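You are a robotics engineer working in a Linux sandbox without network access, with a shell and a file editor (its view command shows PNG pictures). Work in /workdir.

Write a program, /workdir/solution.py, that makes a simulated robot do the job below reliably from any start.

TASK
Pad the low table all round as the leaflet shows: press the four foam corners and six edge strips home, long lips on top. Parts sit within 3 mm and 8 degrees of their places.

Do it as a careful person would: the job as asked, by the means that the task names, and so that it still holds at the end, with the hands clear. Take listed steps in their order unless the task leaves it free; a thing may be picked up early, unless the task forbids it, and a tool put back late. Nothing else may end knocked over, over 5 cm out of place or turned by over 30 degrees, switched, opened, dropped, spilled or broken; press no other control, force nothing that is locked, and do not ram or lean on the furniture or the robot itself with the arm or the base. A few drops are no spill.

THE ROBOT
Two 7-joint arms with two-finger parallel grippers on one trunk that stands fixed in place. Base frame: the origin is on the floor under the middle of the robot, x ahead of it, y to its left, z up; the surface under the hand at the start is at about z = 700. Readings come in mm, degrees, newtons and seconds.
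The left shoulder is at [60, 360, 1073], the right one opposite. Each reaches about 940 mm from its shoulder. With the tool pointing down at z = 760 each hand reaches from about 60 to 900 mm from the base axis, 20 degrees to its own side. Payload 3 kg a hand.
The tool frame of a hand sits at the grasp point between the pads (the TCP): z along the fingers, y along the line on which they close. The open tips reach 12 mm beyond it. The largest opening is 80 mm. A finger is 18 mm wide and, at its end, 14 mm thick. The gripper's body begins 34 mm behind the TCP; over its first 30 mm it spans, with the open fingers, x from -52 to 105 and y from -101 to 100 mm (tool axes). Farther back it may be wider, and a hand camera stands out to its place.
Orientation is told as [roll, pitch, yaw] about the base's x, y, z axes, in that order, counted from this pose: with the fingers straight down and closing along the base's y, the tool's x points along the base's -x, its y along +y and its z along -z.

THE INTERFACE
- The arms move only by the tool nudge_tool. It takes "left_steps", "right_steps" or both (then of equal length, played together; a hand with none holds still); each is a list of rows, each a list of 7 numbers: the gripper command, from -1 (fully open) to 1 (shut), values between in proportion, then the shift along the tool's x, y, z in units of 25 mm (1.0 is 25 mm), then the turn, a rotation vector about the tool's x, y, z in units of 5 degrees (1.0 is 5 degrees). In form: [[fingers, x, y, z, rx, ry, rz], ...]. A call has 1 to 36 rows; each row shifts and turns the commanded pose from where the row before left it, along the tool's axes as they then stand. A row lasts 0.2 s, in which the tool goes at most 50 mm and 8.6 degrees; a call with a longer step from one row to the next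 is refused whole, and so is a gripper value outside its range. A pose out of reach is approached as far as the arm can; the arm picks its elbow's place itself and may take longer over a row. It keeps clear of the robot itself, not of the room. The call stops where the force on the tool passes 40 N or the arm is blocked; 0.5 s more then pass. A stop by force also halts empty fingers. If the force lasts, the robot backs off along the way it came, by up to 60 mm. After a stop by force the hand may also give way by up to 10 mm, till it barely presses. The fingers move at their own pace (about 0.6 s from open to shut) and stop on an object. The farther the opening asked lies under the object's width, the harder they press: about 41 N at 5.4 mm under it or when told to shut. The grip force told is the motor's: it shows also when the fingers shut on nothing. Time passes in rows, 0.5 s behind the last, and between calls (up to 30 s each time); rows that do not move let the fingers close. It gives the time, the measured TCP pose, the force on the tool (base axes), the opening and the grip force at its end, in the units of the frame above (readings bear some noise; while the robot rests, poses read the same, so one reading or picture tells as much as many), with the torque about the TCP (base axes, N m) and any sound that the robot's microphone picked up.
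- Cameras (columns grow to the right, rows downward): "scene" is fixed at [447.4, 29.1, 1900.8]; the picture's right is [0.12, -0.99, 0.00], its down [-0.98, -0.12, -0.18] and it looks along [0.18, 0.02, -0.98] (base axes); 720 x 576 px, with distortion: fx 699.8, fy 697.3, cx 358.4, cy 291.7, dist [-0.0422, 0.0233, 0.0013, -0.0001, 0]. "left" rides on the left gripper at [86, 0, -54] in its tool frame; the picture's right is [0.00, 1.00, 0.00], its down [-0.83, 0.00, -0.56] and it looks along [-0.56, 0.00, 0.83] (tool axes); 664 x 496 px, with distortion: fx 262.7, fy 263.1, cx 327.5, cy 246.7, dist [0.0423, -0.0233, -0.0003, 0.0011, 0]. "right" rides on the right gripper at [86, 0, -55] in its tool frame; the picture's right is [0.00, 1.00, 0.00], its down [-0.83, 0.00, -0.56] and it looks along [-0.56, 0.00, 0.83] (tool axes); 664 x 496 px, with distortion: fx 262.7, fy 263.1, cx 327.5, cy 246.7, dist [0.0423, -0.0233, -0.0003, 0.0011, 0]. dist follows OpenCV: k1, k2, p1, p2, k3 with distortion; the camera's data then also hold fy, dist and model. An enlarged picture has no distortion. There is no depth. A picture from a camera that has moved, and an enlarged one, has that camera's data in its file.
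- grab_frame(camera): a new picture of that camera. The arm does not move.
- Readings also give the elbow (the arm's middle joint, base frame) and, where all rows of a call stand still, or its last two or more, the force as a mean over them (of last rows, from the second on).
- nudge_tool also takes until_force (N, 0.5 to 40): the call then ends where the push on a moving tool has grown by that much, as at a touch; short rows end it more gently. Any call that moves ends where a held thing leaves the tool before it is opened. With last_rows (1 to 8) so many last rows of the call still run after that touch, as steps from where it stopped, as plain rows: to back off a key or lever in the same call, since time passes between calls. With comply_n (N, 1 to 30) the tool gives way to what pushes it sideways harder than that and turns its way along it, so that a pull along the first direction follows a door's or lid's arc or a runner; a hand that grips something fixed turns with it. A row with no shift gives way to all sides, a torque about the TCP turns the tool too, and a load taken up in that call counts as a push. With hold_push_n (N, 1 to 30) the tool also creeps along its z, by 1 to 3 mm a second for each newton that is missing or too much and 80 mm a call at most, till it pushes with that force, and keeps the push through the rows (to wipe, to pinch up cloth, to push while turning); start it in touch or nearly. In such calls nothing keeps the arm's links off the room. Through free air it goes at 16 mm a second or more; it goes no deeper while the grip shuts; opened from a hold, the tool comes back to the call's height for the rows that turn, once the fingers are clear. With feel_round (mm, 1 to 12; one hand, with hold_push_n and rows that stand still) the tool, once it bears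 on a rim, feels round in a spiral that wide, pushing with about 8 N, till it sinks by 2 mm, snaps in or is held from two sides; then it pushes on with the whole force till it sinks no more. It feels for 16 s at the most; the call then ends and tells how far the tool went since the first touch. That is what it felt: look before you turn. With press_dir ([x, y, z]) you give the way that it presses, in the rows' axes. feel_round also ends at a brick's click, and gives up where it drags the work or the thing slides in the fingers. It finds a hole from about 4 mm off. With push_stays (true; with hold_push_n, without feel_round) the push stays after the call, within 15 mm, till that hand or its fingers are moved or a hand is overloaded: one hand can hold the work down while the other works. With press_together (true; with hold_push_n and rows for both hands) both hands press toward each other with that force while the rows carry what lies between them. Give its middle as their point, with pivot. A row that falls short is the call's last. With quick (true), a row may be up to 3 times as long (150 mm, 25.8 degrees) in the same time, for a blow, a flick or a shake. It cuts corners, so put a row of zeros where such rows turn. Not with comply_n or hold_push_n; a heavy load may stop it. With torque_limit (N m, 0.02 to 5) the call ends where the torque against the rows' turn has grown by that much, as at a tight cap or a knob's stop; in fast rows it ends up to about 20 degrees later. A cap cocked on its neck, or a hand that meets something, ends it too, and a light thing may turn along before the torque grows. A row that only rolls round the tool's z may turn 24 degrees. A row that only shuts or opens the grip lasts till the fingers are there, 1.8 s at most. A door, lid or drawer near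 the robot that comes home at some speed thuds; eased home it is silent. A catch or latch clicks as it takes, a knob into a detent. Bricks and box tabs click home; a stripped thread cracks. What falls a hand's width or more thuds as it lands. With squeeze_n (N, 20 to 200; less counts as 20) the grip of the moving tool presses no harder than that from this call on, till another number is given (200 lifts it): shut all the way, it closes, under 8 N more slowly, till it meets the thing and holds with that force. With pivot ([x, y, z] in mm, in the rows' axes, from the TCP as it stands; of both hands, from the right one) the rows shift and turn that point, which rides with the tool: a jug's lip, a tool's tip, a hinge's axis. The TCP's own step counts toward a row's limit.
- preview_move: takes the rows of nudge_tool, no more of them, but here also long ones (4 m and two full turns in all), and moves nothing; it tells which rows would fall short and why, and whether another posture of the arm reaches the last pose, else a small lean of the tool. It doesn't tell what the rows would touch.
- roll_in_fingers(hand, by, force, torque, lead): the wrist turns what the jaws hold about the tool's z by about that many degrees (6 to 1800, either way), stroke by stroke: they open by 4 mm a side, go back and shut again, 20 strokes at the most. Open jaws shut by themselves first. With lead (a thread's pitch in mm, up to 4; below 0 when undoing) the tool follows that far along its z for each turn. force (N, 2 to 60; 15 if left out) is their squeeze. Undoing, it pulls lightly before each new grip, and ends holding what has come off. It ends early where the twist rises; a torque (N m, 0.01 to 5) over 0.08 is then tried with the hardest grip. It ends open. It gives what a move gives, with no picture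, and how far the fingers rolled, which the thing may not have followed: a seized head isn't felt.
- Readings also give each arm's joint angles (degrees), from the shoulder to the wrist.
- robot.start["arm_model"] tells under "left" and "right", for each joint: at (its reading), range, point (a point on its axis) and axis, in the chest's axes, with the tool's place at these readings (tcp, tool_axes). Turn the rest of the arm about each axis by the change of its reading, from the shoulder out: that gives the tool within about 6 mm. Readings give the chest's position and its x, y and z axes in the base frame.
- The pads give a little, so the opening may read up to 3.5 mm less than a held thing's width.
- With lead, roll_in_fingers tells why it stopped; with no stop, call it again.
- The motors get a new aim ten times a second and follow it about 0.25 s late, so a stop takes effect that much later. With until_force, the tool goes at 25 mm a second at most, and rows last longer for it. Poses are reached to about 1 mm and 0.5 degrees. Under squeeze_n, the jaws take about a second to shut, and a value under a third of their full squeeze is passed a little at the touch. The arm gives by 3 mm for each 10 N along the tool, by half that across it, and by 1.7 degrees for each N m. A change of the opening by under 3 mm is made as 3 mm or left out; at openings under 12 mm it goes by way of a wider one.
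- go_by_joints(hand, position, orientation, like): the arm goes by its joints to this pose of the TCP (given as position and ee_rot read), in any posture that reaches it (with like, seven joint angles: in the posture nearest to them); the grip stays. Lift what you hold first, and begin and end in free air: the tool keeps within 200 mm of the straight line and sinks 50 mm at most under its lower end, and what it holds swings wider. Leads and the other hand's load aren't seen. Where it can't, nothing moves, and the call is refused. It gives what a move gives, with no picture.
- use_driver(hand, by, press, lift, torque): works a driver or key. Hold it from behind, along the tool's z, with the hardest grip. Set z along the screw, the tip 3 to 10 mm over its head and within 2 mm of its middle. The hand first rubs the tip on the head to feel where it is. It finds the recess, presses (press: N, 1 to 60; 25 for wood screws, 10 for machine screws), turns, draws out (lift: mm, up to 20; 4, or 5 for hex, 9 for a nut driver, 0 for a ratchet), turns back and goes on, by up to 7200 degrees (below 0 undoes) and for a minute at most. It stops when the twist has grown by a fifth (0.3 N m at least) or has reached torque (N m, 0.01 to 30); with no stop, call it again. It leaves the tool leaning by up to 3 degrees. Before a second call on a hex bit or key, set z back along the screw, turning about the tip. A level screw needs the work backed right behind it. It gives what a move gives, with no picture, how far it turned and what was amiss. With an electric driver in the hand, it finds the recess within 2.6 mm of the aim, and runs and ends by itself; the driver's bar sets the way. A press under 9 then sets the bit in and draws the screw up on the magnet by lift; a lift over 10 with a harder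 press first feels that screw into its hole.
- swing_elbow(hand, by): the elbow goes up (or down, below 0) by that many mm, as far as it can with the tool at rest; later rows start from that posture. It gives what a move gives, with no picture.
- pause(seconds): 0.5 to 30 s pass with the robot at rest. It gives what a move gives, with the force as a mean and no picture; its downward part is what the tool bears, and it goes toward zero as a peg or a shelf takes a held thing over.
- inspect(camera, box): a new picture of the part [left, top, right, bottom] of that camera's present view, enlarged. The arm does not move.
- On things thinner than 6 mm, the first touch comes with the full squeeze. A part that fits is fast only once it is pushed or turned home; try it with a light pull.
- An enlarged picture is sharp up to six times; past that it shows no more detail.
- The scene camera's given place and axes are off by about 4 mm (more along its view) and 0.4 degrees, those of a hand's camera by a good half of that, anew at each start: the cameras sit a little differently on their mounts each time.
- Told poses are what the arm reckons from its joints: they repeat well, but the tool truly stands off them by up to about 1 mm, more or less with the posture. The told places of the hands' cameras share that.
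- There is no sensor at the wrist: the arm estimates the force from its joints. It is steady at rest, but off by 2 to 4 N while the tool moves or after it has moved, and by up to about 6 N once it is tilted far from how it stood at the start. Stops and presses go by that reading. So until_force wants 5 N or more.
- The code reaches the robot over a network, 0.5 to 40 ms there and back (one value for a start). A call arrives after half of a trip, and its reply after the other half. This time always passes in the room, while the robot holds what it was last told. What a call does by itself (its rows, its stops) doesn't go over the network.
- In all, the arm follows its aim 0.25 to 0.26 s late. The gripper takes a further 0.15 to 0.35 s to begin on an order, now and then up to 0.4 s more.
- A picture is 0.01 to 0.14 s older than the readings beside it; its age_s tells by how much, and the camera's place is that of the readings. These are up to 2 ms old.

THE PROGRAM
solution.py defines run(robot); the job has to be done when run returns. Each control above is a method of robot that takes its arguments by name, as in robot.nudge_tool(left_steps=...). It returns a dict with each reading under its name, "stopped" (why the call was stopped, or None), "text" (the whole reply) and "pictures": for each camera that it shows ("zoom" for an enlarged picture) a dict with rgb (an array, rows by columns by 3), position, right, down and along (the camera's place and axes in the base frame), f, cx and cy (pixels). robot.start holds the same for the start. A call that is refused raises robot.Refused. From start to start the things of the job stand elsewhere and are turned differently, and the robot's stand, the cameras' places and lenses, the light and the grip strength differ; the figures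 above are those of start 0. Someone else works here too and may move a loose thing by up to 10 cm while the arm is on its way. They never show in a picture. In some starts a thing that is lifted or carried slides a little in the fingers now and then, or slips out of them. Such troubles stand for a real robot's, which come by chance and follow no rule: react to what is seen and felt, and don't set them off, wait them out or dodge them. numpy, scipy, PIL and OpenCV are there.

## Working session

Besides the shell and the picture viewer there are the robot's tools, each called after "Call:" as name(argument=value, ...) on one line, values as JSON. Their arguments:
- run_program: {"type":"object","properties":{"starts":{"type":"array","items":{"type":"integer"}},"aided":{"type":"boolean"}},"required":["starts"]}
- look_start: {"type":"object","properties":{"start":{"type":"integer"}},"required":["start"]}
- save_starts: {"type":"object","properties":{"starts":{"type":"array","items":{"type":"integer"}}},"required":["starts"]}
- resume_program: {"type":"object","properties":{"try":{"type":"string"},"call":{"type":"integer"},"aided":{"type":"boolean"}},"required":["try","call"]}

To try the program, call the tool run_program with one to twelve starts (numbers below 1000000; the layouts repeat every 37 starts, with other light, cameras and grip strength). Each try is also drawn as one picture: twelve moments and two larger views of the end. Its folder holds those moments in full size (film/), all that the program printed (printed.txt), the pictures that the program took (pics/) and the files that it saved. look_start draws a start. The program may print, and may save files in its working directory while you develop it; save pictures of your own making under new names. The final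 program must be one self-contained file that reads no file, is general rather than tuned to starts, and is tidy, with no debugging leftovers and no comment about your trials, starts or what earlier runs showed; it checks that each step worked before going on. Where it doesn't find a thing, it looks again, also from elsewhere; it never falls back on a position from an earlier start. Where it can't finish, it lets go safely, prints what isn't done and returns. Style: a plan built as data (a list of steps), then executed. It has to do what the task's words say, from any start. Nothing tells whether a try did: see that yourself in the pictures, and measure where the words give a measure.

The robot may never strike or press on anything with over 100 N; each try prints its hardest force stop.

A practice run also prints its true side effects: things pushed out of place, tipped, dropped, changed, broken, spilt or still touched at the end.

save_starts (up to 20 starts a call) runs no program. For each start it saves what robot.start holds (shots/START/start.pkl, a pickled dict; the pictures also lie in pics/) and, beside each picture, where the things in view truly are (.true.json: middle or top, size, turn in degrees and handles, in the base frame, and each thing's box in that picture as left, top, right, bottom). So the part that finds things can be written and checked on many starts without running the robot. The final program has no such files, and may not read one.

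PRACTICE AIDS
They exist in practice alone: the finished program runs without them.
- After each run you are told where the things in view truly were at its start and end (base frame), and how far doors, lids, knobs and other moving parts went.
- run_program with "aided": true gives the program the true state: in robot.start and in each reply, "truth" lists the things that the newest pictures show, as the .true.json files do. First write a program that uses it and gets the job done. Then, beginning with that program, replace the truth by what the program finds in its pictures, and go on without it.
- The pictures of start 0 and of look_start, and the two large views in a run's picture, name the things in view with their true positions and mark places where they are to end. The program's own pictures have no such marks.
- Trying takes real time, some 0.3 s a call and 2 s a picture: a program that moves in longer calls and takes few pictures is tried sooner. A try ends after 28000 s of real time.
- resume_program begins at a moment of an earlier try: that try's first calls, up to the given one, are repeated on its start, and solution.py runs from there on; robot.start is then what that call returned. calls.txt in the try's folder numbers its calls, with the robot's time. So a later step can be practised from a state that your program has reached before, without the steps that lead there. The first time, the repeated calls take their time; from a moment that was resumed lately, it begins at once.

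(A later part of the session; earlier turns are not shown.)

Call:
run_program(starts=[521,524,527,530,533,536,539,542,545,548,551,554])

```text
start 521: the program ran to its end; ended at 2129 s after 1442 calls; force stops 0; side effects: none; picture: runs/061_start521/film.png
truly, at the start (base frame, mm): low table middle [652.0, 85.0, 780.0], turned -175.0 degrees; foam corner piece middle [668.0, 305.0, 732.0], turned 41.0 degrees; foam corner piece middle [667.0, -256.0, 732.0], turned 44.0 degrees; foam corner piece middle [667.0, -354.0, 732.0], turned 47.0 degrees; foam corner piece middle [666.0, 399.0, 732.0], turned 50.0 degrees; foam edge strip middle [761.0, 365.0, 732.0], turned -88.0 degrees; foam edge strip middle [761.0, -305.0, 732.0], turned -93.0 degrees; foam edge strip middle [833.0, 365.0, 732.0], turned -91.0 degrees; foam edge strip middle [833.0, -305.0, 732.0], turned -88.0 degrees; foam edge strip middle [905.0, 365.0, 732.0], turned -93.0 degrees; foam edge strip middle [905.0, -305.0, 732.0], turned -91.0 degrees
truly, at the end (base frame, mm): low table middle [653.0, 86.0, 780.0], turned -175.0 degrees; foam corner piece middle [838.0, -8.0, 857.0], turned 50.0 degrees; foam corner piece middle [819.0, 211.0, 857.0], turned 140.0 degrees; foam corner piece middle [460.0, 179.0, 837.0], turned -130.0 degrees; foam corner piece middle [480.0, -40.0, 837.0], turned -40.0 degrees; foam edge strip middle [838.0, 103.0, 858.0], turned 95.0 degrees; foam edge strip middle [730.0, -27.0, 851.0], turned 5.0 degrees; foam edge strip middle [709.0, 211.0, 851.0], turned -175.0 degrees; foam edge strip middle [590.0, -39.0, 843.0], turned 5.0 degrees; foam edge strip middle [569.0, 198.0, 843.0], turned -175.0 degrees; foam edge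 strip middle [460.0, 69.0, 837.0], turned -85.0 degrees; sponge middle [622.0, -485.0, 716.0]; spare corner guard middle [659.0, -589.0, 719.0], turned -134.0 degrees; guard tray middle [705.0, -645.0, 717.0], turned -90.0 degrees
truly, parts that move: spray bottle trigger turns from 0 (shut) to 20 (open) degrees: -0 at the start, -0 to -0 on the way, -0 at the end
press on the other corner of the first long side: the corner has slid in the fingers
press on one strip of the first long side: the strip is not where it was
press on the other strip of the first long side: stopped in row 4 (right hand): the held thing left the tool; the commanded pose is now the measured one
one corner of the second long side: the corner is not in the fingers
press on one corner of the second long side: the corner has come off the edge
press on one corner of the second long side: stopped in row 13 (right hand): the held thing left the tool; the commanded pose is now the measured one
press on the other corner of the second long side: stopped in row 14 (left hand): the held thing left the tool; the commanded pose is now the measured one
press on the other strip of the second long side: stopped in row 14 (left hand): the held thing left the tool; the commanded pose is now the measured one

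start 524: the program ran to its end; ended at 1179 s after 889 calls; force stops 0; side effects: none; picture: runs/061_start524/film.png
truly, at the start (base frame, mm): low table middle [560.0, -14.0, 780.0], turned 4.0 degrees; foam corner piece middle [568.0, 255.0, 732.0], turned 41.0 degrees; foam corner piece middle [567.0, -306.0, 732.0], turned 44.0 degrees; foam corner piece middle [567.0, -404.0, 732.0], turned 47.0 degrees; foam corner piece middle [566.0, 349.0, 732.0], turned 50.0 degrees; foam edge strip middle [661.0, 315.0, 732.0], turned -88.0 degrees; foam edge strip middle [661.0, -355.0, 732.0], turned -93.0 degrees; foam edge strip middle [733.0, 315.0, 732.0], turned -91.0 degrees; foam edge strip middle [733.0, -355.0, 732.0], turned -88.0 degrees; foam edge strip middle [805.0, 315.0, 732.0], turned -93.0 degrees; foam edge strip middle [805.0, -355.0, 732.0], turned -91.0 degrees
truly, at the end (base frame, mm): low table middle [559.0, -21.0, 780.0], turned -18.0 degrees; foam corner piece middle [760.0, 31.0, 857.0], turned 117.0 degrees; foam corner piece middle [694.0, -178.0, 857.0], turned 28.0 degrees; foam corner piece middle [351.0, -70.0, 837.0], turned -63.0 degrees; foam corner piece middle [417.0, 139.0, 837.0], turned -152.0 degrees; foam edge strip middle [736.0, -77.0, 858.0], turned 72.0 degrees; foam edge strip middle [586.0, -155.0, 851.0], turned -18.0 degrees; foam edge strip middle [374.0, 37.0, 837.0], turned -108.0 degrees; foam edge strip middle [452.0, -112.0, 843.0], turned -18.0 degrees; foam edge strip middle [658.0, 73.0, 851.0], turned 162.0 degrees; foam edge strip middle [524.0, 115.0, 843.0], turned 162.0 degrees; sponge middle [522.0, -535.0, 716.0]; spare corner guard middle [559.0, -639.0, 719.0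], turned -134.0 degrees; guard tray middle [605.0, -695.0, 717.0], turned -90.0 degrees; spray bottle middle [790.0, -745.0, 835.0], turned 80.0 degrees
truly, parts that move: spray bottle trigger turns from 0 (shut) to 20 (open) degrees: -0 at the start, -0 to -0 on the way, -0 at the end
press on one corner of the second long side: stopped in row 14 (left hand): the held thing left the tool; the commanded pose is now the measured one
press on the strip of one short side: stopped in row 9 (right hand): the held thing left the tool; the commanded pose is now the measured one
press on the strip of the other short side: stopped in row 6 (left hand): the held thing left the tool; the commanded pose is now the measured one

start 527: the program ran to its end; ended at 972 s after 731 calls; force stops 0; side effects: none; picture: runs/061_start527/film.png
truly, at the start (base frame, mm): low table middle [617.0, 47.0, 788.0], turned -173.0 degrees; foam corner piece middle [568.0, 305.0, 732.0], turned 41.0 degrees; foam corner piece middle [567.0, -256.0, 732.0], turned 44.0 degrees; foam corner piece middle [567.0, -354.0, 732.0], turned 47.0 degrees; foam corner piece middle [566.0, 399.0, 732.0], turned 50.0 degrees; foam edge strip middle [661.0, 365.0, 732.0], turned -88.0 degrees; foam edge strip middle [661.0, -305.0, 732.0], turned -93.0 degrees; foam edge strip middle [733.0, 365.0, 732.0], turned -91.0 degrees; foam edge strip middle [733.0, -305.0, 732.0], turned -88.0 degrees; foam edge strip middle [805.0, 365.0, 732.0], turned -93.0 degrees; foam edge strip middle [805.0, -305.0, 732.0], turned -91.0 degrees
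truly, at the end (base frame, mm): low table middle [619.0, 44.0, 788.0], turned -173.0 degrees; foam corner piece middle [426.0, 129.0, 855.0], turned -128.0 degrees; foam corner piece middle [812.0, -41.0, 855.0], turned 52.0 degrees; foam corner piece middle [455.0, -88.0, 855.0], turned -38.0 degrees; foam corner piece middle [784.0, 176.0, 855.0], turned 142.0 degrees; foam edge strip middle [807.0, 69.0, 855.0], turned 97.0 degrees; foam edge strip middle [705.0, -65.0, 855.0], turned 7.0 degrees; foam edge strip middle [674.0, 172.0, 855.0], turned -173.0 degrees; foam edge strip middle [565.0, -84.0, 855.0], turned 7.0 degrees; foam edge strip middle [534.0, 153.0, 855.0], turned -173.0 degrees; foam edge strip middle [431.0, 19.0, 855.0], turned -83.0 degrees; sponge middle [522.0, -485.0, 716.0]; spare corner guard middle [559.0, -589.0, 719.0], turned -134.0 degrees; guard tray middle [605.0, -645.0, 717.0], turned -90.0 degrees; spray bottle middle [790.0, -695.0, 835.0], turned 80.0 degrees; spare corner guard middle [652.0, -703.0, 719.0], turned 44.0 degrees
truly, parts that move: spray bottle trigger turns from 0 (shut) to 20 (open) degrees: -0 at the start, -0 to -0 on the way, -0 at the end

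start 530: the program ran to its end; ended at 1554 s after 1094 calls; force stops 0; side effects: none; picture: runs/061_start530/film.png
truly, at the start (base frame, mm): low table middle [605.0, 126.0, 787.0], turned -9.0 degrees; foam corner piece middle [568.0, 405.0, 732.0], turned 41.0 degrees; foam corner piece middle [567.0, -156.0, 732.0], turned 44.0 degrees; foam corner piece middle [567.0, -254.0, 732.0], turned 47.0 degrees; foam corner piece middle [566.0, 499.0, 732.0], turned 50.0 degrees; foam edge strip middle [661.0, 465.0, 732.0], turned -88.0 degrees; foam edge strip middle [661.0, -205.0, 732.0], turned -93.0 degrees; foam edge strip middle [733.0, 465.0, 732.0], turned -91.0 degrees; foam edge strip middle [733.0, -205.0, 732.0], turned -88.0 degrees; foam edge strip middle [805.0, 465.0, 732.0], turned -93.0 degrees; foam edge strip middle [805.0, -205.0, 732.0], turned -91.0 degrees; dark work board middle [785.0, 130.0, 707.0], turned -90.0 degrees; sponge middle [522.0, -385.0, 716.0]
truly, at the end (base frame, mm): low table middle [594.0, 120.0, 784.0], turned -8.0 degrees; foam corner piece middle [782.0, 201.0, 866.0], turned 127.0 degrees; foam corner piece middle [753.0, -16.0, 855.0], turned 37.0 degrees; foam corner piece middle [426.0, 250.0, 847.0], turned -143.0 degrees; foam corner piece middle [397.0, 33.0, 836.0], turned -53.0 degrees; foam edge strip middle [777.0, 91.0, 861.0], turned 82.0 degrees; foam edge strip middle [643.0, -11.0, 849.0], turned -8.0 degrees; foam edge strip middle [675.0, 226.0, 861.0], turned 172.0 degrees; foam edge strip middle [504.0, 8.0, 841.0], turned -8.0 degrees; foam edge strip middle [536.0, 245.0, 853.0], turned 172.0 degrees; foam edge strip middle [402.0, 143.0, 841.0], turned -98.0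 degrees; spray bottle trigger middle [784.0, -631.0, 925.0], turned to -0.0 degrees (shut 0.0, open 20.0); spare corner guard middle [559.0, -489.0, 719.0], turned -134.0 degrees; guard tray middle [605.0, -545.0, 717.0], turned -90.0 degrees; spray bottle middle [790.0, -595.0, 835.0], turned 80.0 degrees; sponge middle [522.0, -385.0, 716.0]
truly, parts that move: spray bottle trigger turns from 0 (shut) to 20 (open) degrees: -0 at the start, -0 to -0 on the way, -0 at the end
one corner of the first long side: the corner is not in the fingers
press on one corner of the first long side: the corner has come off the edge
press on one corner of the first long side: stopped in row 5 (right hand): the held thing left the tool; the commanded pose is now the measured one
press on the other corner of the first long side: the corner is not where it was
press on the other corner of the second long side: no corner can be brought there
press on the other strip of the second long side: stopped in row 6 (left hand): the held thing left the tool; the commanded pose is now the measured one

start 533: the program ran to its end; ended at 1364 s after 1000 calls; force stops 0; side effects: none; picture: runs/061_start533/film.png
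truly, at the start (base frame, mm): low table middle [637.0, -66.0, 780.0], turned -180.0 degrees; foam corner piece middle [618.0, 255.0, 732.0], turned 41.0 degrees; foam corner piece middle [617.0, -306.0, 732.0], turned 44.0 degrees; foam corner piece middle [617.0, -404.0, 732.0], turned 47.0 degrees; foam corner piece middle [616.0, 349.0, 732.0], turned 50.0 degrees; foam edge strip middle [711.0, 315.0, 732.0], turned -88.0 degrees; foam edge strip middle [711.0, -355.0, 732.0], turned -93.0 degrees; foam edge strip middle [783.0, 315.0, 732.0], turned -91.0 degrees; foam edge strip middle [783.0, -355.0, 732.0], turned -88.0 degrees; foam edge strip middle [855.0, 315.0, 732.0], turned -93.0 degrees; foam edge strip middle [855.0, -355.0, 732.0], turned -91.0 degrees
truly, at the end (base frame, mm): low table middle [640.0, -67.0, 780.0], turned -180.0 degrees; foam corner piece middle [455.0, 41.0, 837.0], turned -135.0 degrees; foam corner piece middle [457.0, -178.0, 837.0], turned -45.0 degrees; foam corner piece middle [817.0, -176.0, 857.0], turned 45.0 degrees; foam corner piece middle [815.0, 43.0, 857.0], turned 135.0 degrees; foam edge strip middle [826.0, -66.0, 858.0], turned 90.0 degrees; foam edge strip middle [707.0, -186.0, 851.0], turned 0.0 degrees; foam edge strip middle [446.0, -68.0, 837.0], turned -90.0 degrees; foam edge strip middle [566.0, -187.0, 843.0], turned 0.0 degrees; foam edge strip middle [706.0, 53.0, 851.0], turned -180.0 degrees; foam edge strip middle [565.0, 52.0, 843.0], turned -180.0 degrees; sponge middle [572.0, -535.0, 716.0]; spare corner guard middle [609.0, -639.0, 719.0], turned -134.0 degrees; guard tray middle [655.0, -695.0, 717.0], turned -90.0 degrees
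truly, parts that move: spray bottle trigger turns from 0 (shut) to 20 (open) degrees: -0 at the start, -0 to -0 on the way, -0 at the end
press on the strip of one short side: stopped in row 6 (right hand): the held thing left the tool; the commanded pose is now the measured one

start 536: the program ran to its end; ended at 1150 s after 889 calls; force stops 0; side effects: none; picture: runs/061_start536/film.png
truly, at the start (base frame, mm): low table middle [594.0, 46.0, 787.0], turned 14.0 degrees; foam corner piece middle [568.0, 355.0, 732.0], turned 41.0 degrees; foam corner piece middle [567.0, -206.0, 732.0], turned 44.0 degrees; foam corner piece middle [567.0, -304.0, 732.0], turned 47.0 degrees; foam corner piece middle [566.0, 449.0, 732.0], turned 50.0 degrees; foam edge strip middle [661.0, 415.0, 732.0], turned -88.0 degrees; foam edge strip middle [661.0, -255.0, 732.0], turned -93.0 degrees; foam edge strip middle [733.0, 415.0, 732.0], turned -91.0 degrees; foam edge strip middle [733.0, -255.0, 732.0], turned -88.0 degrees; foam edge strip middle [805.0, 415.0, 732.0], turned -93.0 degrees; foam edge strip middle [805.0, -255.0, 732.0], turned -91.0 degrees
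truly, at the end (base frame, mm): low table middle [581.0, 48.0, 783.0], turned 12.0 degrees; foam corner piece middle [730.0, 195.0, 856.0], turned 147.0 degrees; foam corner piece middle [425.0, -96.0, 845.0], turned -33.0 degrees; foam corner piece middle [776.0, -19.0, 864.0], turned 57.0 degrees; foam corner piece middle [378.0, 119.0, 836.0], turned -123.0 degrees; foam edge strip middle [762.0, 90.0, 860.0], turned 102.0 degrees; foam edge strip middle [671.0, -52.0, 858.0], turned 12.0 degrees; foam edge strip middle [621.0, 182.0, 849.0], turned -168.0 degrees; foam edge strip middle [534.0, -82.0, 851.0], turned 12.0 degrees; foam edge strip middle [483.0, 152.0, 842.0], turned -168.0 degrees; foam edge strip middle [392.0, 9.0, 840.0], turned -78.0 degrees; spray bottle trigger middle [784.0, -681.0, 925.0], turned to -0.0 degrees (shut 0.0, open 20.0); spare corner guard middle [559.0, -539.0, 719.0], turned -134.0 degrees; sponge middle [522.0, -435.0, 716.0]; guard tray middle [605.0, -595.0, 717.0], turned -90.0 degrees; spray bottle middle [790.0, -645.0, 835.0], turned 80.0 degrees
truly, parts that move: spray bottle trigger turns from 0 (shut) to 20 (open) degrees: -0 at the start, -0 to -0 on the way, -0 at the end
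one strip of the first long side: the strip has tipped in the fingers
press on one strip of the first long side: the strip has slid in the fingers
press on one strip of the first long side: stopped in row 3 (right hand): the held thing left the tool; the commanded pose is now the measured one
press on the other strip of the first long side: stopped in row 4 (right hand): the held thing left the tool; the commanded pose is now the measured one
press on the other strip of the first long side: stopped in row 5 (right hand): the held thing left the tool; the commanded pose is now the measured one

start 539: the program ran to its end; ended at 1101 s after 808 calls; force stops 0; side effects: none; picture: runs/061_start539/film.png
truly, at the start (base frame, mm): low table middle [606.0, 1.0, 780.0], turned 179.0 degrees; foam corner piece middle [618.0, 255.0, 732.0], turned 41.0 degrees; foam corner piece middle [617.0, -306.0, 732.0], turned 44.0 degrees; foam corner piece middle [617.0, -404.0, 732.0], turned 47.0 degrees; foam corner piece middle [616.0, 349.0, 732.0], turned 50.0 degrees; foam edge strip middle [711.0, 315.0, 732.0], turned -88.0 degrees; foam edge strip middle [711.0, -355.0, 732.0], turned -93.0 degrees; foam edge strip middle [783.0, 315.0, 732.0], turned -91.0 degrees; foam edge strip middle [783.0, -355.0, 732.0], turned -88.0 degrees; foam edge strip middle [855.0, 315.0, 732.0], turned -93.0 degrees; foam edge strip middle [855.0, -355.0, 732.0], turned -91.0 degrees
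truly, at the end (base frame, mm): low table middle [576.0, -5.0, 780.0], turned 155.0 degrees; foam corner piece middle [782.0, 21.0, 857.0], turned 110.0 degrees; foam corner piece middle [363.0, -28.0, 837.0], turned -70.0 degrees; foam corner piece middle [690.0, -178.0, 857.0], turned 20.0 degrees; foam corner piece middle [455.0, 172.0, 837.0], turned -160.0 degrees; foam edge strip middle [400.0, 76.0, 837.0], turned -115.0 degrees; foam edge strip middle [587.0, -141.0, 851.0], turned -25.0 degrees; foam edge strip middle [686.0, 76.0, 851.0], turned 155.0 degrees; foam edge strip middle [459.0, -82.0, 843.0], turned -25.0 degrees; foam edge strip middle [558.0, 135.0, 843.0], turned 155.0 degrees; foam edge strip middle [745.0, -82.0, 858.0], turned 65.0 degrees; sponge middle [572.0, -535.0, 716.0]; spare corner guard middle [609.0, -639.0, 719.0], turned -134.0 degrees; guard tray middle [655.0, -695.0, 717.0], turned -90.0 degrees
truly, parts that move: spray bottle trigger turns from 0 (shut) to 20 (open) degrees: -0 at the start, -0 to -0 on the way, -0 at the end
press on one strip of the second long side: the strip is not where it was

start 542: the program ran to its end; ended at 1661 s after 1094 calls; force stops 1, the hardest at 40 N; side effects: none; picture: runs/061_start542/film.png
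truly, at the start (base frame, mm): low table middle [652.0, 20.0, 788.0], turned -168.0 degrees; foam corner piece middle [618.0, 255.0, 732.0], turned 41.0 degrees; foam corner piece middle [617.0, -306.0, 732.0], turned 44.0 degrees; foam corner piece middle [617.0, -404.0, 732.0], turned 47.0 degrees; foam corner piece middle [616.0, 349.0, 732.0], turned 50.0 degrees; foam edge strip middle [711.0, 315.0, 732.0], turned -88.0 degrees; foam edge strip middle [711.0, -355.0, 732.0], turned -93.0 degrees; foam edge strip middle [783.0, 315.0, 732.0], turned -91.0 degrees; foam edge strip middle [783.0, -355.0, 732.0], turned -88.0 degrees; foam edge strip middle [855.0, 315.0, 732.0], turned -93.0 degrees; foam edge strip middle [855.0, -355.0, 732.0], turned -91.0 degrees
truly, at the end (base frame, mm): low table middle [654.0, 19.0, 788.0], turned -168.0 degrees; foam corner piece middle [455.0, 88.0, 855.0], turned -123.0 degrees; foam corner piece middle [501.0, -126.0, 855.0], turned -33.0 degrees; foam corner piece middle [853.0, -51.0, 855.0], turned 57.0 degrees; foam corner piece middle [808.0, 164.0, 855.0], turned 147.0 degrees; foam edge strip middle [840.0, 58.0, 855.0], turned 102.0 degrees; foam edge strip middle [748.0, -83.0, 855.0], turned 12.0 degrees; foam edge strip middle [469.0, -21.0, 855.0], turned -78.0 degrees; foam edge strip middle [610.0, -113.0, 855.0], turned 12.0 degrees; foam edge strip middle [698.0, 150.0, 855.0], turned -168.0 degrees; foam edge strip middle [560.0, 121.0, 855.0], turned -168.0 degrees; sponge middle [572.0, -535.0, 716.0]; spare corner guard middle [609.0, -639.0, 719.0], turned -134.0 degrees; guard tray middle [655.0, -695.0, 717.0], turned -90.0 degrees
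truly, parts that move: spray bottle trigger turns from 0 (shut) to 20 (open) degrees: -0 at the start, -0 to -0 on the way, -0 at the end
press on the other strip of the first long side: stopped in row 3 (right hand): the held thing left the tool; the commanded pose is now the measured one
press on the other corner of the second long side: the corner is not where it was
press on the strip of one short side: the strip is not in the fingers
the strip of one short side: the strip is not in the fingers
press on the strip of one short side: the strip has come off the edge
press on the other strip of the second long side: the strip is not in the fingers
press on the other strip of the second long side: stopped (left hand): the force on the tool passed its limit at 40 N (the readings are from after the stop) (hand on the other arm); the commanded pose is now the measured one

start 545: the program ran to its end; ended at 1082 s after 815 calls; force stops 0; side effects: none; picture: runs/061_start545/film.png
truly, at the start (base frame, mm): low table middle [626.0, 193.0, 780.0], turned -5.0 degrees; foam corner piece middle [618.0, 405.0, 732.0], turned 41.0 degrees; foam corner piece middle [617.0, -156.0, 732.0], turned 44.0 degrees; foam corner piece middle [617.0, -254.0, 732.0], turned 47.0 degrees; foam corner piece middle [616.0, 499.0, 732.0], turned 50.0 degrees; foam edge strip middle [711.0, 465.0, 732.0], turned -88.0 degrees; foam edge strip middle [711.0, -205.0, 732.0], turned -93.0 degrees; foam edge strip middle [783.0, 465.0, 732.0], turned -91.0 degrees; foam edge strip middle [783.0, -205.0, 732.0], turned -88.0 degrees; foam edge strip middle [855.0, 465.0, 732.0], turned -93.0 degrees; foam edge strip middle [855.0, -205.0, 732.0], turned -91.0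 degrees; sponge middle [572.0, -385.0, 716.0]
truly, at the end (base frame, mm): low table middle [630.0, 192.0, 780.0], turned -5.0 degrees; foam corner piece middle [816.0, 285.0, 857.0], turned 130.0 degrees; foam corner piece middle [437.0, 100.0, 837.0], turned -50.0 degrees; foam corner piece middle [795.0, 67.0, 857.0], turned 40.0 degrees; foam corner piece middle [458.0, 319.0, 837.0], turned -140.0 degrees; foam edge strip middle [815.0, 175.0, 858.0], turned 85.0 degrees; foam edge strip middle [685.0, 67.0, 851.0], turned -5.0 degrees; foam edge strip middle [708.0, 305.0, 851.0], turned 175.0 degrees; foam edge strip middle [545.0, 80.0, 843.0], turned -5.0 degrees; foam edge strip middle [568.0, 318.0, 843.0], turned 175.0 degrees; foam edge strip middle [438.0, 211.0, 837.0], turned -95.0 degrees; spray bottle trigger middle [834.0, -631.0, 925.0], turned to -0.0 degrees (shut 0.0, open 20.0); spare corner guard middle [609.0, -489.0, 719.0], turned -134.0 degrees; sponge middle [572.0, -385.0, 716.0]; guard tray middle [655.0, -545.0, 717.0], turned -90.0 degrees; spare corner guard middle [702.0, -603.0, 719.0], turned 44.0 degrees
truly, parts that move: spray bottle trigger turns from 0 (shut) to 20 (open) degrees: -0 at the start, -0 to -0 on the way, -0 at the end
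press on the other strip of the first long side: the strip is not where it was

start 548: the program ran to its end; ended at 1396 s after 1054 calls; force stops 0; side effects: none; picture: runs/061_start548/film.png
truly, at the start (base frame, mm): low table middle [669.0, 262.0, 788.0], turned -179.0 degrees; foam corner piece middle [618.0, 455.0, 732.0], turned 41.0 degrees; foam corner piece middle [617.0, -106.0, 732.0], turned 44.0 degrees; foam corner piece middle [617.0, -204.0, 732.0], turned 47.0 degrees; foam corner piece middle [616.0, 549.0, 732.0], turned 50.0 degrees; foam edge strip middle [711.0, 515.0, 732.0], turned -88.0 degrees; foam edge strip middle [711.0, -155.0, 732.0], turned -93.0 degrees; foam edge strip middle [783.0, 515.0, 732.0], turned -91.0 degrees; foam edge strip middle [783.0, -155.0, 732.0], turned -88.0 degrees; foam edge strip middle [855.0, 515.0, 732.0], turned -93.0 degrees; foam edge strip middle [855.0, -155.0, 732.0], turned -91.0 degrees; sponge middle [572.0, -335.0, 716.0]
truly, at the end (base frame, mm): low table middle [671.0, 261.0, 788.0], turned -180.0 degrees; foam corner piece middle [850.0, 372.0, 855.0], turned 135.0 degrees; foam corner piece middle [852.0, 152.0, 855.0], turned 45.0 degrees; foam corner piece middle [491.0, 150.0, 855.0], turned -45.0 degrees; foam corner piece middle [490.0, 369.0, 855.0], turned -135.0 degrees; foam edge strip middle [861.0, 262.0, 855.0], turned 90.0 degrees; foam edge strip middle [742.0, 142.0, 855.0], turned 0.0 degrees; foam edge strip middle [741.0, 381.0, 855.0], turned -180.0 degrees; foam edge strip middle [601.0, 141.0, 855.0], turned 0.0 degrees; foam edge strip middle [600.0, 380.0, 855.0], turned -180.0 degrees; foam edge strip middle [481.0, 260.0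, 855.0], turned -90.0 degrees; spray bottle trigger middle [834.0, -581.0, 925.0], turned to -0.0 degrees (shut 0.0, open 20.0); spare corner guard middle [609.0, -439.0, 719.0], turned -134.0 degrees; guard tray middle [655.0, -495.0, 717.0], turned -90.0 degrees; spare corner guard middle [702.0, -553.0, 719.0], turned 44.0 degrees; sponge middle [572.0, -335.0, 716.0]
truly, parts that move: spray bottle trigger turns from 0 (shut) to 20 (open) degrees: -0 at the start, -0 to -0 on the way, -0 at the end
press on the other corner of the second long side: the corner has slid in the fingers
press on the other corner of the second long side: the corner has slid in the fingers
press on the other corner of the second long side: the corner has slid in the fingers
one strip of the second long side: the strip has tipped in the fingers

start 551: the program ran to its end; ended at 1117 s after 834 calls; force stops 0; side effects: none; picture: runs/061_start551/film.png
truly, at the start (base frame, mm): low table middle [629.0, -70.0, 788.0], turned 174.0 degrees; foam corner piece middle [568.0, 255.0, 732.0], turned 41.0 degrees; foam corner piece middle [567.0, -306.0, 732.0], turned 44.0 degrees; foam corner piece middle [567.0, -404.0, 732.0], turned 47.0 degrees; foam corner piece middle [566.0, 349.0, 732.0], turned 50.0 degrees; foam edge strip middle [661.0, 315.0, 732.0], turned -88.0 degrees; foam edge strip middle [661.0, -355.0, 732.0], turned -93.0 degrees; foam edge strip middle [733.0, 315.0, 732.0], turned -91.0 degrees; foam edge strip middle [733.0, -355.0, 732.0], turned -88.0 degrees; foam edge strip middle [805.0, 315.0, 732.0], turned -93.0 degrees; foam edge strip middle [805.0, -355.0, 732.0], turned -91.0 degrees; sponge middle [522.0, -535.0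, 716.0]
truly, at the end (base frame, mm): low table middle [629.0, -70.0, 788.0], turned 174.0 degrees; foam corner piece middle [461.0, 57.0, 855.0], turned -141.0 degrees; foam corner piece middle [439.0, -161.0, 855.0], turned -51.0 degrees; foam corner piece middle [797.0, -197.0, 855.0], turned 39.0 degrees; foam corner piece middle [819.0, 21.0, 855.0], turned 129.0 degrees; foam edge strip middle [571.0, 56.0, 855.0], turned 174.0 degrees; foam edge strip middle [687.0, -196.0, 855.0], turned -6.0 degrees; foam edge strip middle [440.0, -51.0, 855.0], turned -96.0 degrees; foam edge strip middle [547.0, -182.0, 855.0], turned -6.0 degrees; foam edge strip middle [711.0, 42.0, 855.0], turned 174.0 degrees; foam edge strip middle [818.0, -89.0, 855.0], turned 84.0 degrees; sponge middle [522.0, -535.0, 716.0]; spare corner guard middle [559.0, -639.0, 719.0], turned -134.0 degrees; guard tray middle [605.0, -695.0, 717.0], turned -90.0 degrees; spray bottle middle [790.0, -745.0, 835.0], turned 80.0 degrees; spare corner guard middle [652.0, -753.0, 719.0], turned 44.0 degrees
truly, parts that move: spray bottle trigger turns from 0 (shut) to 20 (open) degrees: -0 at the start, -0 to -0 on the way, -0 at the end
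the strip of the other short side: the strip is not in the fingers
press on the strip of the other short side: the strip has come off the edge

start 554: the program ran to its end; ended at 1192 s after 863 calls; force stops 0; side effects: none; picture: runs/061_start554/film.png
truly, at the start (base frame, mm): low table middle [710.0, 80.0, 788.0], turned -90.0 degrees; foam corner piece middle [618.0, 355.0, 732.0], turned 41.0 degrees; foam corner piece middle [617.0, -206.0, 732.0], turned 44.0 degrees; foam corner piece middle [617.0, -304.0, 732.0], turned 47.0 degrees; foam corner piece middle [616.0, 449.0, 732.0], turned 50.0 degrees; foam edge strip middle [711.0, 415.0, 732.0], turned -88.0 degrees; foam edge strip middle [711.0, -255.0, 732.0], turned -93.0 degrees; foam edge strip middle [783.0, 415.0, 732.0], turned -91.0 degrees; foam edge strip middle [783.0, -255.0, 732.0], turned -88.0 degrees; foam edge strip middle [855.0, 415.0, 732.0], turned -93.0 degrees; foam edge strip middle [855.0, -255.0, 732.0], turned -91.0 degrees; sponge middle [572.0, -435.0, 716.0]; spare corner guard middle [609.0, -539.0, 719.0], turned -134.0 degrees
truly, at the end (base frame, mm): low table middle [714.0, 76.0, 788.0], turned -89.0 degrees; foam corner piece middle [822.0, 257.0, 855.0], turned 136.0 degrees; foam corner piece middle [606.0, -105.0, 855.0], turned -44.0 degrees; foam corner piece middle [825.0, -103.0, 855.0], turned 46.0 degrees; foam corner piece middle [603.0, 255.0, 855.0], turned -134.0 degrees; foam edge strip middle [712.0, 266.0, 855.0], turned -179.0 degrees; foam edge strip middle [716.0, -114.0, 855.0], turned 1.0 degrees; foam edge strip middle [595.0, 5.0, 855.0], turned -89.0 degrees; foam edge strip middle [594.0, 146.0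, 855.0], turned -89.0 degrees; foam edge strip middle [833.0, 148.0, 855.0], turned 91.0 degrees; foam edge strip middle [834.0, 7.0, 855.0], turned 91.0 degrees; spare corner guard middle [609.0, -539.0, 719.0], turned -134.0 degrees; sponge middle [572.0, -435.0, 716.0]; guard tray middle [655.0, -595.0, 717.0], turned -90.0 degrees; spare corner guard middle [702.0, -653.0, 719.0], turned 44.0 degrees; spray bottle middle [840.0, -645.0, 835.0], turned 80.0 degrees
truly, parts that move: spray bottle trigger turns from 0 (shut) to 20 (open) degrees: -0 at the start, -0 to -0 on the way, -0 at the end
one strip of the second long side: the table has moved
press on one strip of the second long side: the strip has slid in the fingers
put the table back: the table is not where it was
```

```bash
cd /workdir; cat fin.py; cat > e061.txt <<'EOF'
521 -175 838 -8 857 50 819 211 857 140 460 179 837 -130 480 -40 837 -40 838 103 858 95 730 -27 851 5 709 211 851 -175 590 -39 843 5 569 198 843 -175 460 69 837 -85
524 -18 760 31 857 117 694 -178 857 28 351 -70 837 -63 417 139 837 -152 736 -77 858 72 586 -155 851 -18 374 37 837 -108 452 -112 843 -18 658 73 851 162 524 115 843 162
527 -173 426 129 855 -128 812 -41 855 52 455 -88 855 -38 784 176 855 142 807 69 855 97 705 -65 855 7 674 172 855 -173 565 -84 855 7 534 153 855 -173 431 19 855 -83
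530 -8 782 201 866 127 753 -16 855 37 426 250 847 -143 397 33 836 -53 777 91 861 82 643 -11 849 -8 675 226 861 172 504 8 841 -8 536 245 853 172 402 143 841 -98
533 -180 455 41 837 -135 457 -178 837 -45 817 -176 857 45 815 43 857 135 826 -66 858 90 707 -186 851 0 446 -68 837 -90 566 -187 843 0 706 53 851 -180 565 52 843 -180
536 12 730 195 856 147 425 -96 845 -33 776 -19 864 57 378 119 836 -123 762 90 860 102 671 -52 858 12 621 182 849 -168 534 -82 851 12 483 152 842 -168 392 9 840 -78
539 155 782 21 857 110 363 -28 837 -70 690 -178 857 20 455 172 837 -160 400 76 837 -115 587 -141 851 -25 686 76 851 155 459 -82 843 -25 558 135 843 155 745 -82 858 65
542 -168 455 88 855 -123 501 -126 855 -33 853 -51 855 57 808 164 855 147 840 58 855 102 748 -83 855 12 469 -21 855 -78 610 -113 855 12 698 150 855 -168 560 121 855 -168
545 -5 816 285 857 130 437 100 837 -50 795 67 857 40 458 319 837 -140 815 175 858 85 685 67 851 -5 708 305 851 175 545 80 843 -5 568 318 843 175 438 211 837 -95
548 -180 850 372 855 135 852 152 855 45 491 150 855 -45 490 369 855 -135 861 262 855 90 742 142 855 0 741 381 855 -180 601 141 855 0 600 380 855 -180 481 260 855 -90
551 174 461 57 855 -141 439 -161 855 -51 797 -197 855 39 819 21 855 129 571 56 855 174 687 -196 855 -6 440 -51 855 -96 547 -182 855 -6 711 42 855 174 818 -89 855 84
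554 -89 822 257 855 136 606 -105 855 -44 825 -103 855 46 603 255 855 -134 712 266 855 -179 716 -114 855 1 595 5 855 -89 594 146 855 -89 833 148 855 91 834 7 855 91
EOF
python3 fin.py e061.txt; grep -l "Not done" runs/061_*/printed.txt; ls runs/061_start542; ls runs/061_start542/film
```

```text
"""usage: fin.py FILE; a line: start, table's yaw, then x y z yaw of 4 corners and 6 strips"""
import sys, numpy as np
for l in open(sys.argv[1]):
    v = np.array(l.split(), float); name, yaw, G = int(v[0]), v[1], v[2:].reshape(10, 4); a = np.radians(yaw)
    P = G[:, :3] - G[:, :3].mean(0); n = np.linalg.svd(P)[2][2]; n *= np.sign(n[2])
    x = np.array([np.cos(a), np.sin(a), 0]); x -= n * (x @ n); x /= np.linalg.norm(x); L = P @ np.array([x, np.cross(n, x), n]).T
    ang = np.arctan2((np.sign(L[:4, 0]) * L[:4, 1]).sum(), np.abs(L[:4, 0]).sum()); c, s = np.cos(ang), np.sin(ang)
    L[:, :2] = L[:, :2] @ np.array([[c, -s], [s, c]]); A = np.abs(L)
    want = np.array([(180, 110, 0)] * 4 + [(190, 0, 0) if q[0] > 150 else (70, 120, 0) for q in A[4:]])
    dy = np.r_[(G[:4, 3] - yaw) % 90 - 45, (G[4:, 3] - yaw + 45) % 90 - 45]
    print(name, 'corners at', A[:4].mean(0).round(1), 'max off', np.linalg.norm(A - want, axis=1).max().round(1), 'mm, max turn', np.abs(dy).max())
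521 corners at [1.802e+02 1.099e+02 1.000e-01] max off 1.1 mm, max turn 0.0
524 corners at [1.801e+02 1.096e+02 1.000e-01] max off 1.3 mm, max turn 1.0
527 corners at [180.3 109.4   0. ] max off 1.1 mm, max turn 0.0
530 corners at [1.799e+02 1.096e+02 1.000e-01] max off 0.5 mm, max turn 0.0
533 corners at [1.803e+02 1.095e+02 1.000e-01] max off 1.0 mm, max turn 0.0
536 corners at [180.1 109.8   0.3] max off 0.8 mm, max turn 0.0
539 corners at [1.803e+02 1.098e+02 1.000e-01] max off 1.2 mm, max turn 0.0
542 corners at [180.2 109.6   0. ] max off 1.0 mm, max turn 0.0
545 corners at [1.801e+02 1.098e+02 1.000e-01] max off 1.0 mm, max turn 0.0
548 corners at [180.3 109.8   0. ] max off 1.0 mm, max turn 0.0
551 corners at [179.9 109.6   0. ] max off 0.5 mm, max turn 0.0
554 corners at [180.  109.5   0. ] max off 1.0 mm, max turn 0.0
calls.txt
film
film.png
pics
printed.txt
solution.py
00_0s.png
01_83s.png
02_129s.png
03_208s.png
04_289s.png
05_397s.png
06_546s.png
07_758s.png
08_1015s.png
09_1262s.png
10_1475s.png
11_1661s.png
```

View /workdir/runs/061_start542/film.png

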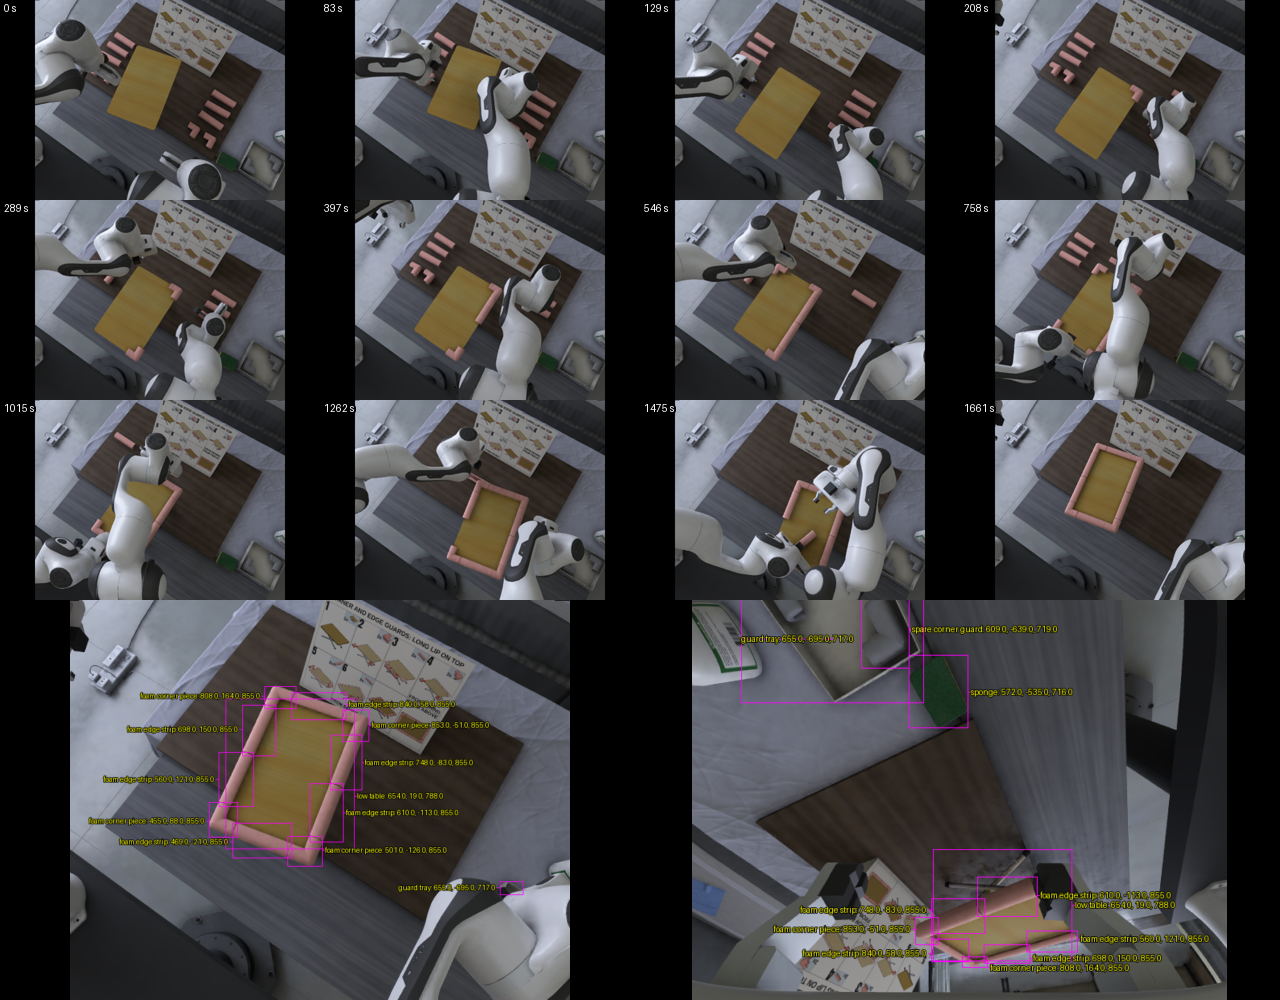

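```bash
cd /workdir; python3 - <<'EOF'
import cv2, glob, numpy as np
ims=[]
for d in sorted(glob.glob('runs/061_start*')):
    im=cv2.imread(sorted(glob.glob(d+'/film/11_*'))[0]); b,g,r=[im[...,k].astype(float) for k in range(3)]
    m=((g-b)>0.3*g+8)&(r>g)&(g>45); m=cv2.morphologyEx(m.astype('u1'),cv2.MORPH_OPEN,np.ones((9,9)))
    n,l,s,c=cv2.connectedComponentsWithStats(m); k=1+s[1:,4].argmax(); x,y=c[k].astype(int); h=im.shape[0]//4
    im=cv2.copyMakeBorder(im,h,h,h,h,0)[y:y+2*h,x:x+2*h]; im=cv2.resize(im,(400,400),interpolation=cv2.INTER_CUBIC); im=np.clip(im*(190/np.percentile(im,97)),0,255).astype('u1')
    cv2.putText(im,d[-3:],(5,25),0,.8,(255,255,255),2); ims.append(im)
cv2.imwrite('o1.png',np.vstack([np.hstack(ims[k:k+4]) for k in (0,4,8)]))
EOF
grep -n "passed its limit" runs/061_start542/calls.txt | cut -c1-300; n=$(grep -n "passed its limit" runs/061_start542/calls.txt | head -1 | cut -d: -f1); sed -n "$((n-32)),$((n+14))p" runs/061_start542/calls.txt | cut -c1-170
```

```text
sed: invalid option -- '3'
Usage: sed [OPTION]... {script-only-if-no-other-script} [input-file]...

  -n, --quiet, --silent
                 suppress automatic printing of pattern space
      --debug
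                 annotate program execution
  -e script, --expression=script
                 add the script to the commands to be executed
  -f script-file, --file=script-file
                 add the contents of script-file to the commands to be executed
  --follow-symlinks
                 follow symlinks when processing in place
  -i[SUFFIX], --in-place[=SUFFIX]
                 edit files in place (makes backup if SUFFIX supplied)
  -l N, --line-length=N
                 specify the desired line-wrap length for the 'l' command
  --posix
                 disable all GNU extensions.
  -E, -r, --regexp-extended
                 use extended regular expressions in the script
                 (for portability use POSIX -E).
  -s, --separate
                 consider files as separate rather than as a single,
                 continuous long stream.
      --sandbox
                 operate in sandbox mode (disable e/r/w commands).
  -u, --unbuffered
                 load minimal amounts of data from the input files and flush
                 the output buffers more often
  -z, --null-data
                 separate lines by NUL characters
      --help     display this help and exit
      --version  output version information and exit

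If no -e, --expression, -f, or --file option is given, then the first
non-option argument is taken as the sed script to interpret.  All
remaining arguments are names of input files; if no input files are
specified, then the standard input is read.

GNU sed home page: <https://www.gnu.org/software/sed/>.
General help using GNU software: <https://www.gnu.org/gethelp/>.
```

View /workdir/o1.png

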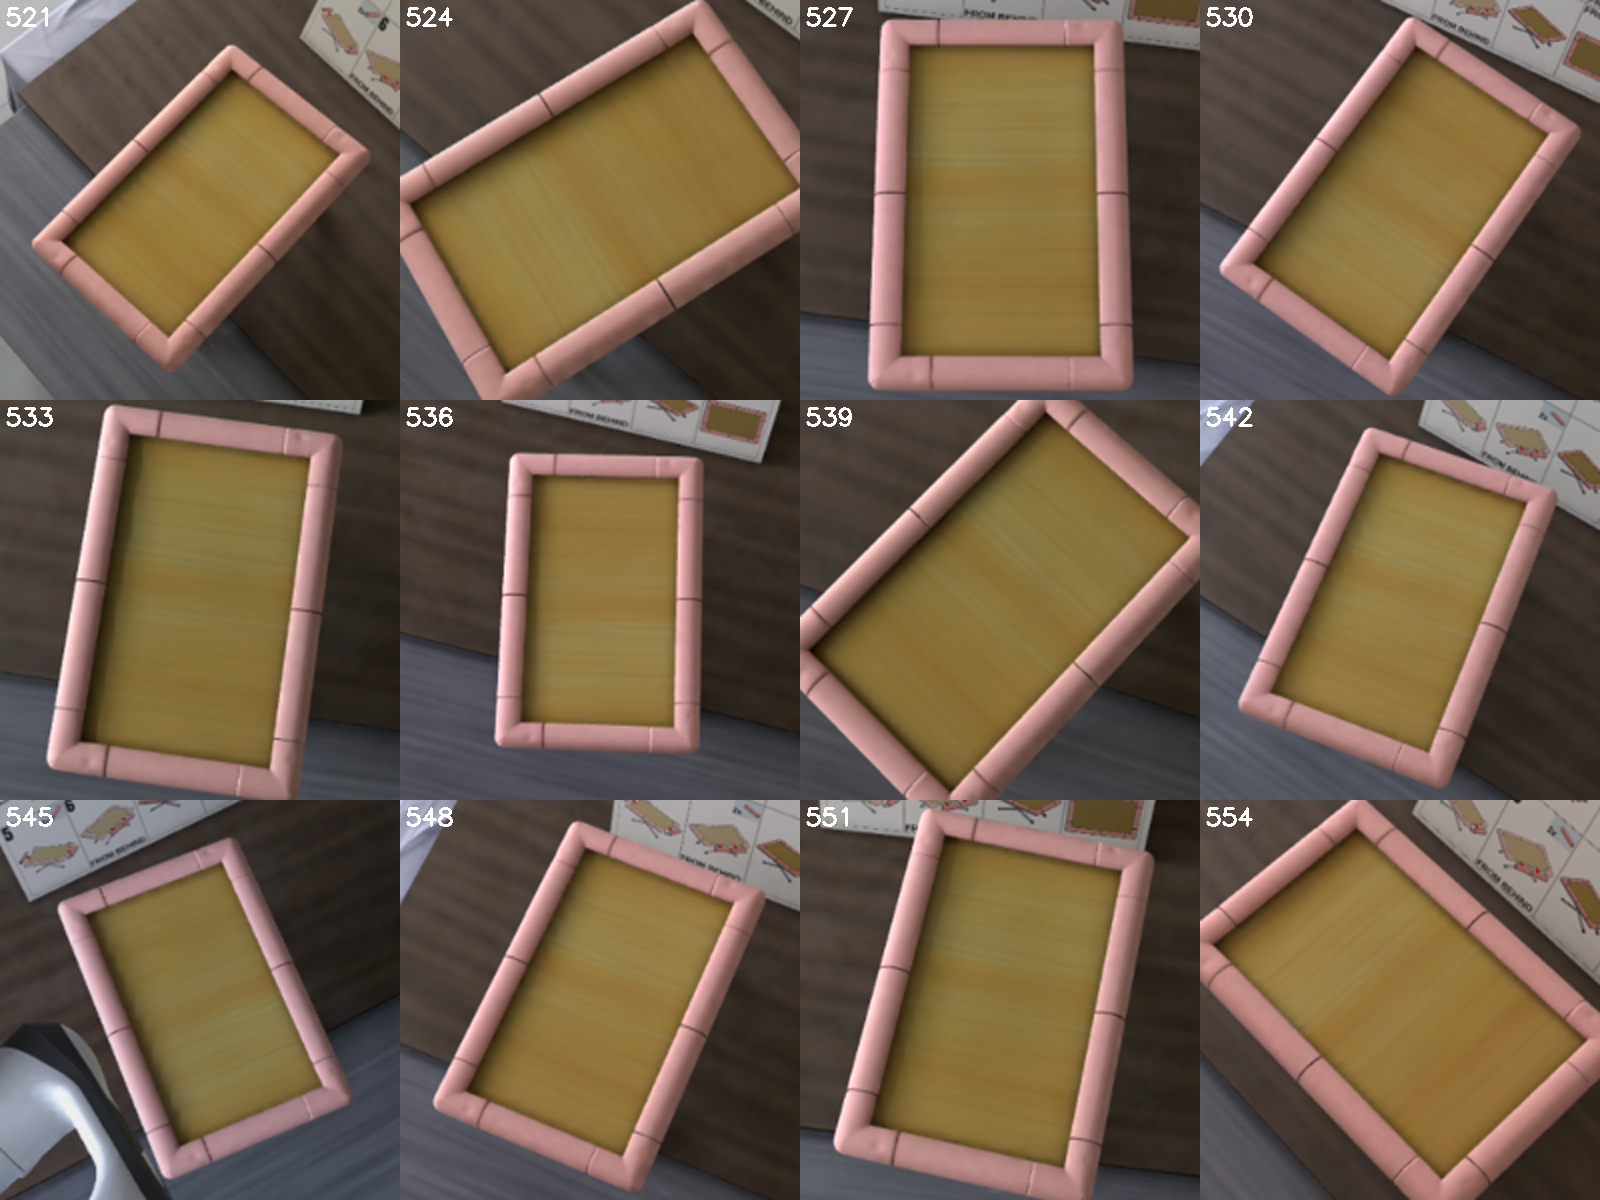

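```bash
cd /workdir; head -5 runs/061_start542/calls.txt | cut -c1-200; grep -n -i "stop\|force" runs/061_start542/calls.txt | tail -12 | cut -c1-200; sed -n '915,1010p' runs/061_start542/calls.txt | cut -c1-110 | paste - - | column -t -s$'\t' | cut -c1-220
```

```text
1 3.5 s nudge_tool
2 5.9 s nudge_tool
3 5.9 s grab_frame
4 6.0 s grab_frame
5 9.9 s nudge_toolbash: column: command not found
```

```bash
cd /workdir; sed -n '915,1010p' runs/061_start542/calls.txt | sed 's/nudge_tool/n/; s/grab_frame/LOOK/; s/ s / /' | tr '\n' ';'; echo; ls runs/061_start542/pics | grep png | tail -48 | tr '\n' ' '; cat runs/061_start542/pics/$(ls runs/061_start542/pics | grep json | tail -1) | head -c 600
```

```text
915 1348.8 pause;916 1349.8 pause;917 1350.8 pause;918 1352.1 n;919 1355.8 n;920 1358.0 n;921 1358.0 LOOK;922 1358.0 LOOK;923 1364.2 n;924 1365.8 n;925 1365.8 LOOK;926 1372.4 n;927 1372.4 LOOK;928 1380.8 n;929 1382.4 go_by_joints;930 1387.4 n;931 1388.5 n;932 1388.5 LOOK;933 1394.5 n;934 1394.5 LOOK;935 1400.2 n;936 1401.9 n;937 1401.9 LOOK;938 1403.1 n;939 1404.6 n;940 1405.3 n;941 1406.0 n;942 1406.7 n;943 1407.5 n;944 1408.6 n;945 1409.6 pause;946 1410.6 pause;947 1412.1 n;948 1413.2 n;949 1415.3 n;950 1420.1 n;951 1420.1 LOOK;952 1426.3 n;953 1426.3 LOOK;954 1428.1 n;955 1428.1 LOOK;956 1429.5 n;957 1431.6 n;958 1432.3 n;959 1433.1 n;960 1433.8 n;961 1434.5 n;962 1436.4 n;963 1437.4 pause;964 1438.5 pause;965 1439.5 pause;966 1440.5 pause;967 1441.5 pause;968 1442.5 pause;969 1443.7 n;970 1445.2 n;971 1446.0 n;972 1447.1 n;973 1448.3 n;974 1449.5 n;975 1450.5 n;976 1451.2 n;977 1452.2 pause;978 1454.1 n;979 1456.6 n;980 1458.0 go_by_joints;981 1465.8 n;982 1465.8 LOOK;983 1467.2 n;984 1470.1 n;985 1470.8 n;986 1472.3 n;987 1473.0 n;988 1473.9 n;989 1475.1 n;990 1476.4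 n;991 1477.6 n;992 1478.5 n;993 1480.8 n;994 1485.3 n;995 1493.3 n;996 1493.3 LOOK;997 1493.4 LOOK;998 1501.4 n;999 1503.2 n;1000 1503.2 LOOK;1001 1509.0 n;1002 1509.0 LOOK;1003 1515.4 n;1004 1516.9 n;1005 1516.9 LOOK;1006 1518.1 n;1007 1519.6 n;1008 1520.3 n;1009 1521.0 n;1010 1521.8 n;
696_left.png 702_left.png 708_left.png 730_right.png 731_left.png 734_left.png 736_left.png 750_right.png 751_left.png 759_left.png 765_left.png 769_left.png 771_left.png 797_right.png 798_left.png 803_left.png 805_left.png 808_left.png 821_right.png 822_left.png 829_left.png 831_left.png 837_left.png 844_left.png 850_left.png 856_left.png 887_right.png 888_left.png 892_left.png 893_right.png 906_left.png 907_right.png 910_left.png 912_left.png 916_left.png 918_left.png 921_left.png 938_left.png 940_right.png 942_right.png 965_right.png 975_left.png 976_right.png 979_left.png 981_left.png 986_right.png 988_right.png 992_right.png {"position": [573.9, -314.6, 959.5], "right": [-0.892, -0.4504, -0.0393], "down": [-0.3952, 0.7347, 0.5514], "along": [-0.2195, 0.5072, -0.8333], "f": 262.7, "cx": 327.5, "cy": 246.7, "fy": 263.1, "dist": [0.0423, -0.0233, -0.0003, 0.0011, 0], "model": "radial", "age_s": 0.119}
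```

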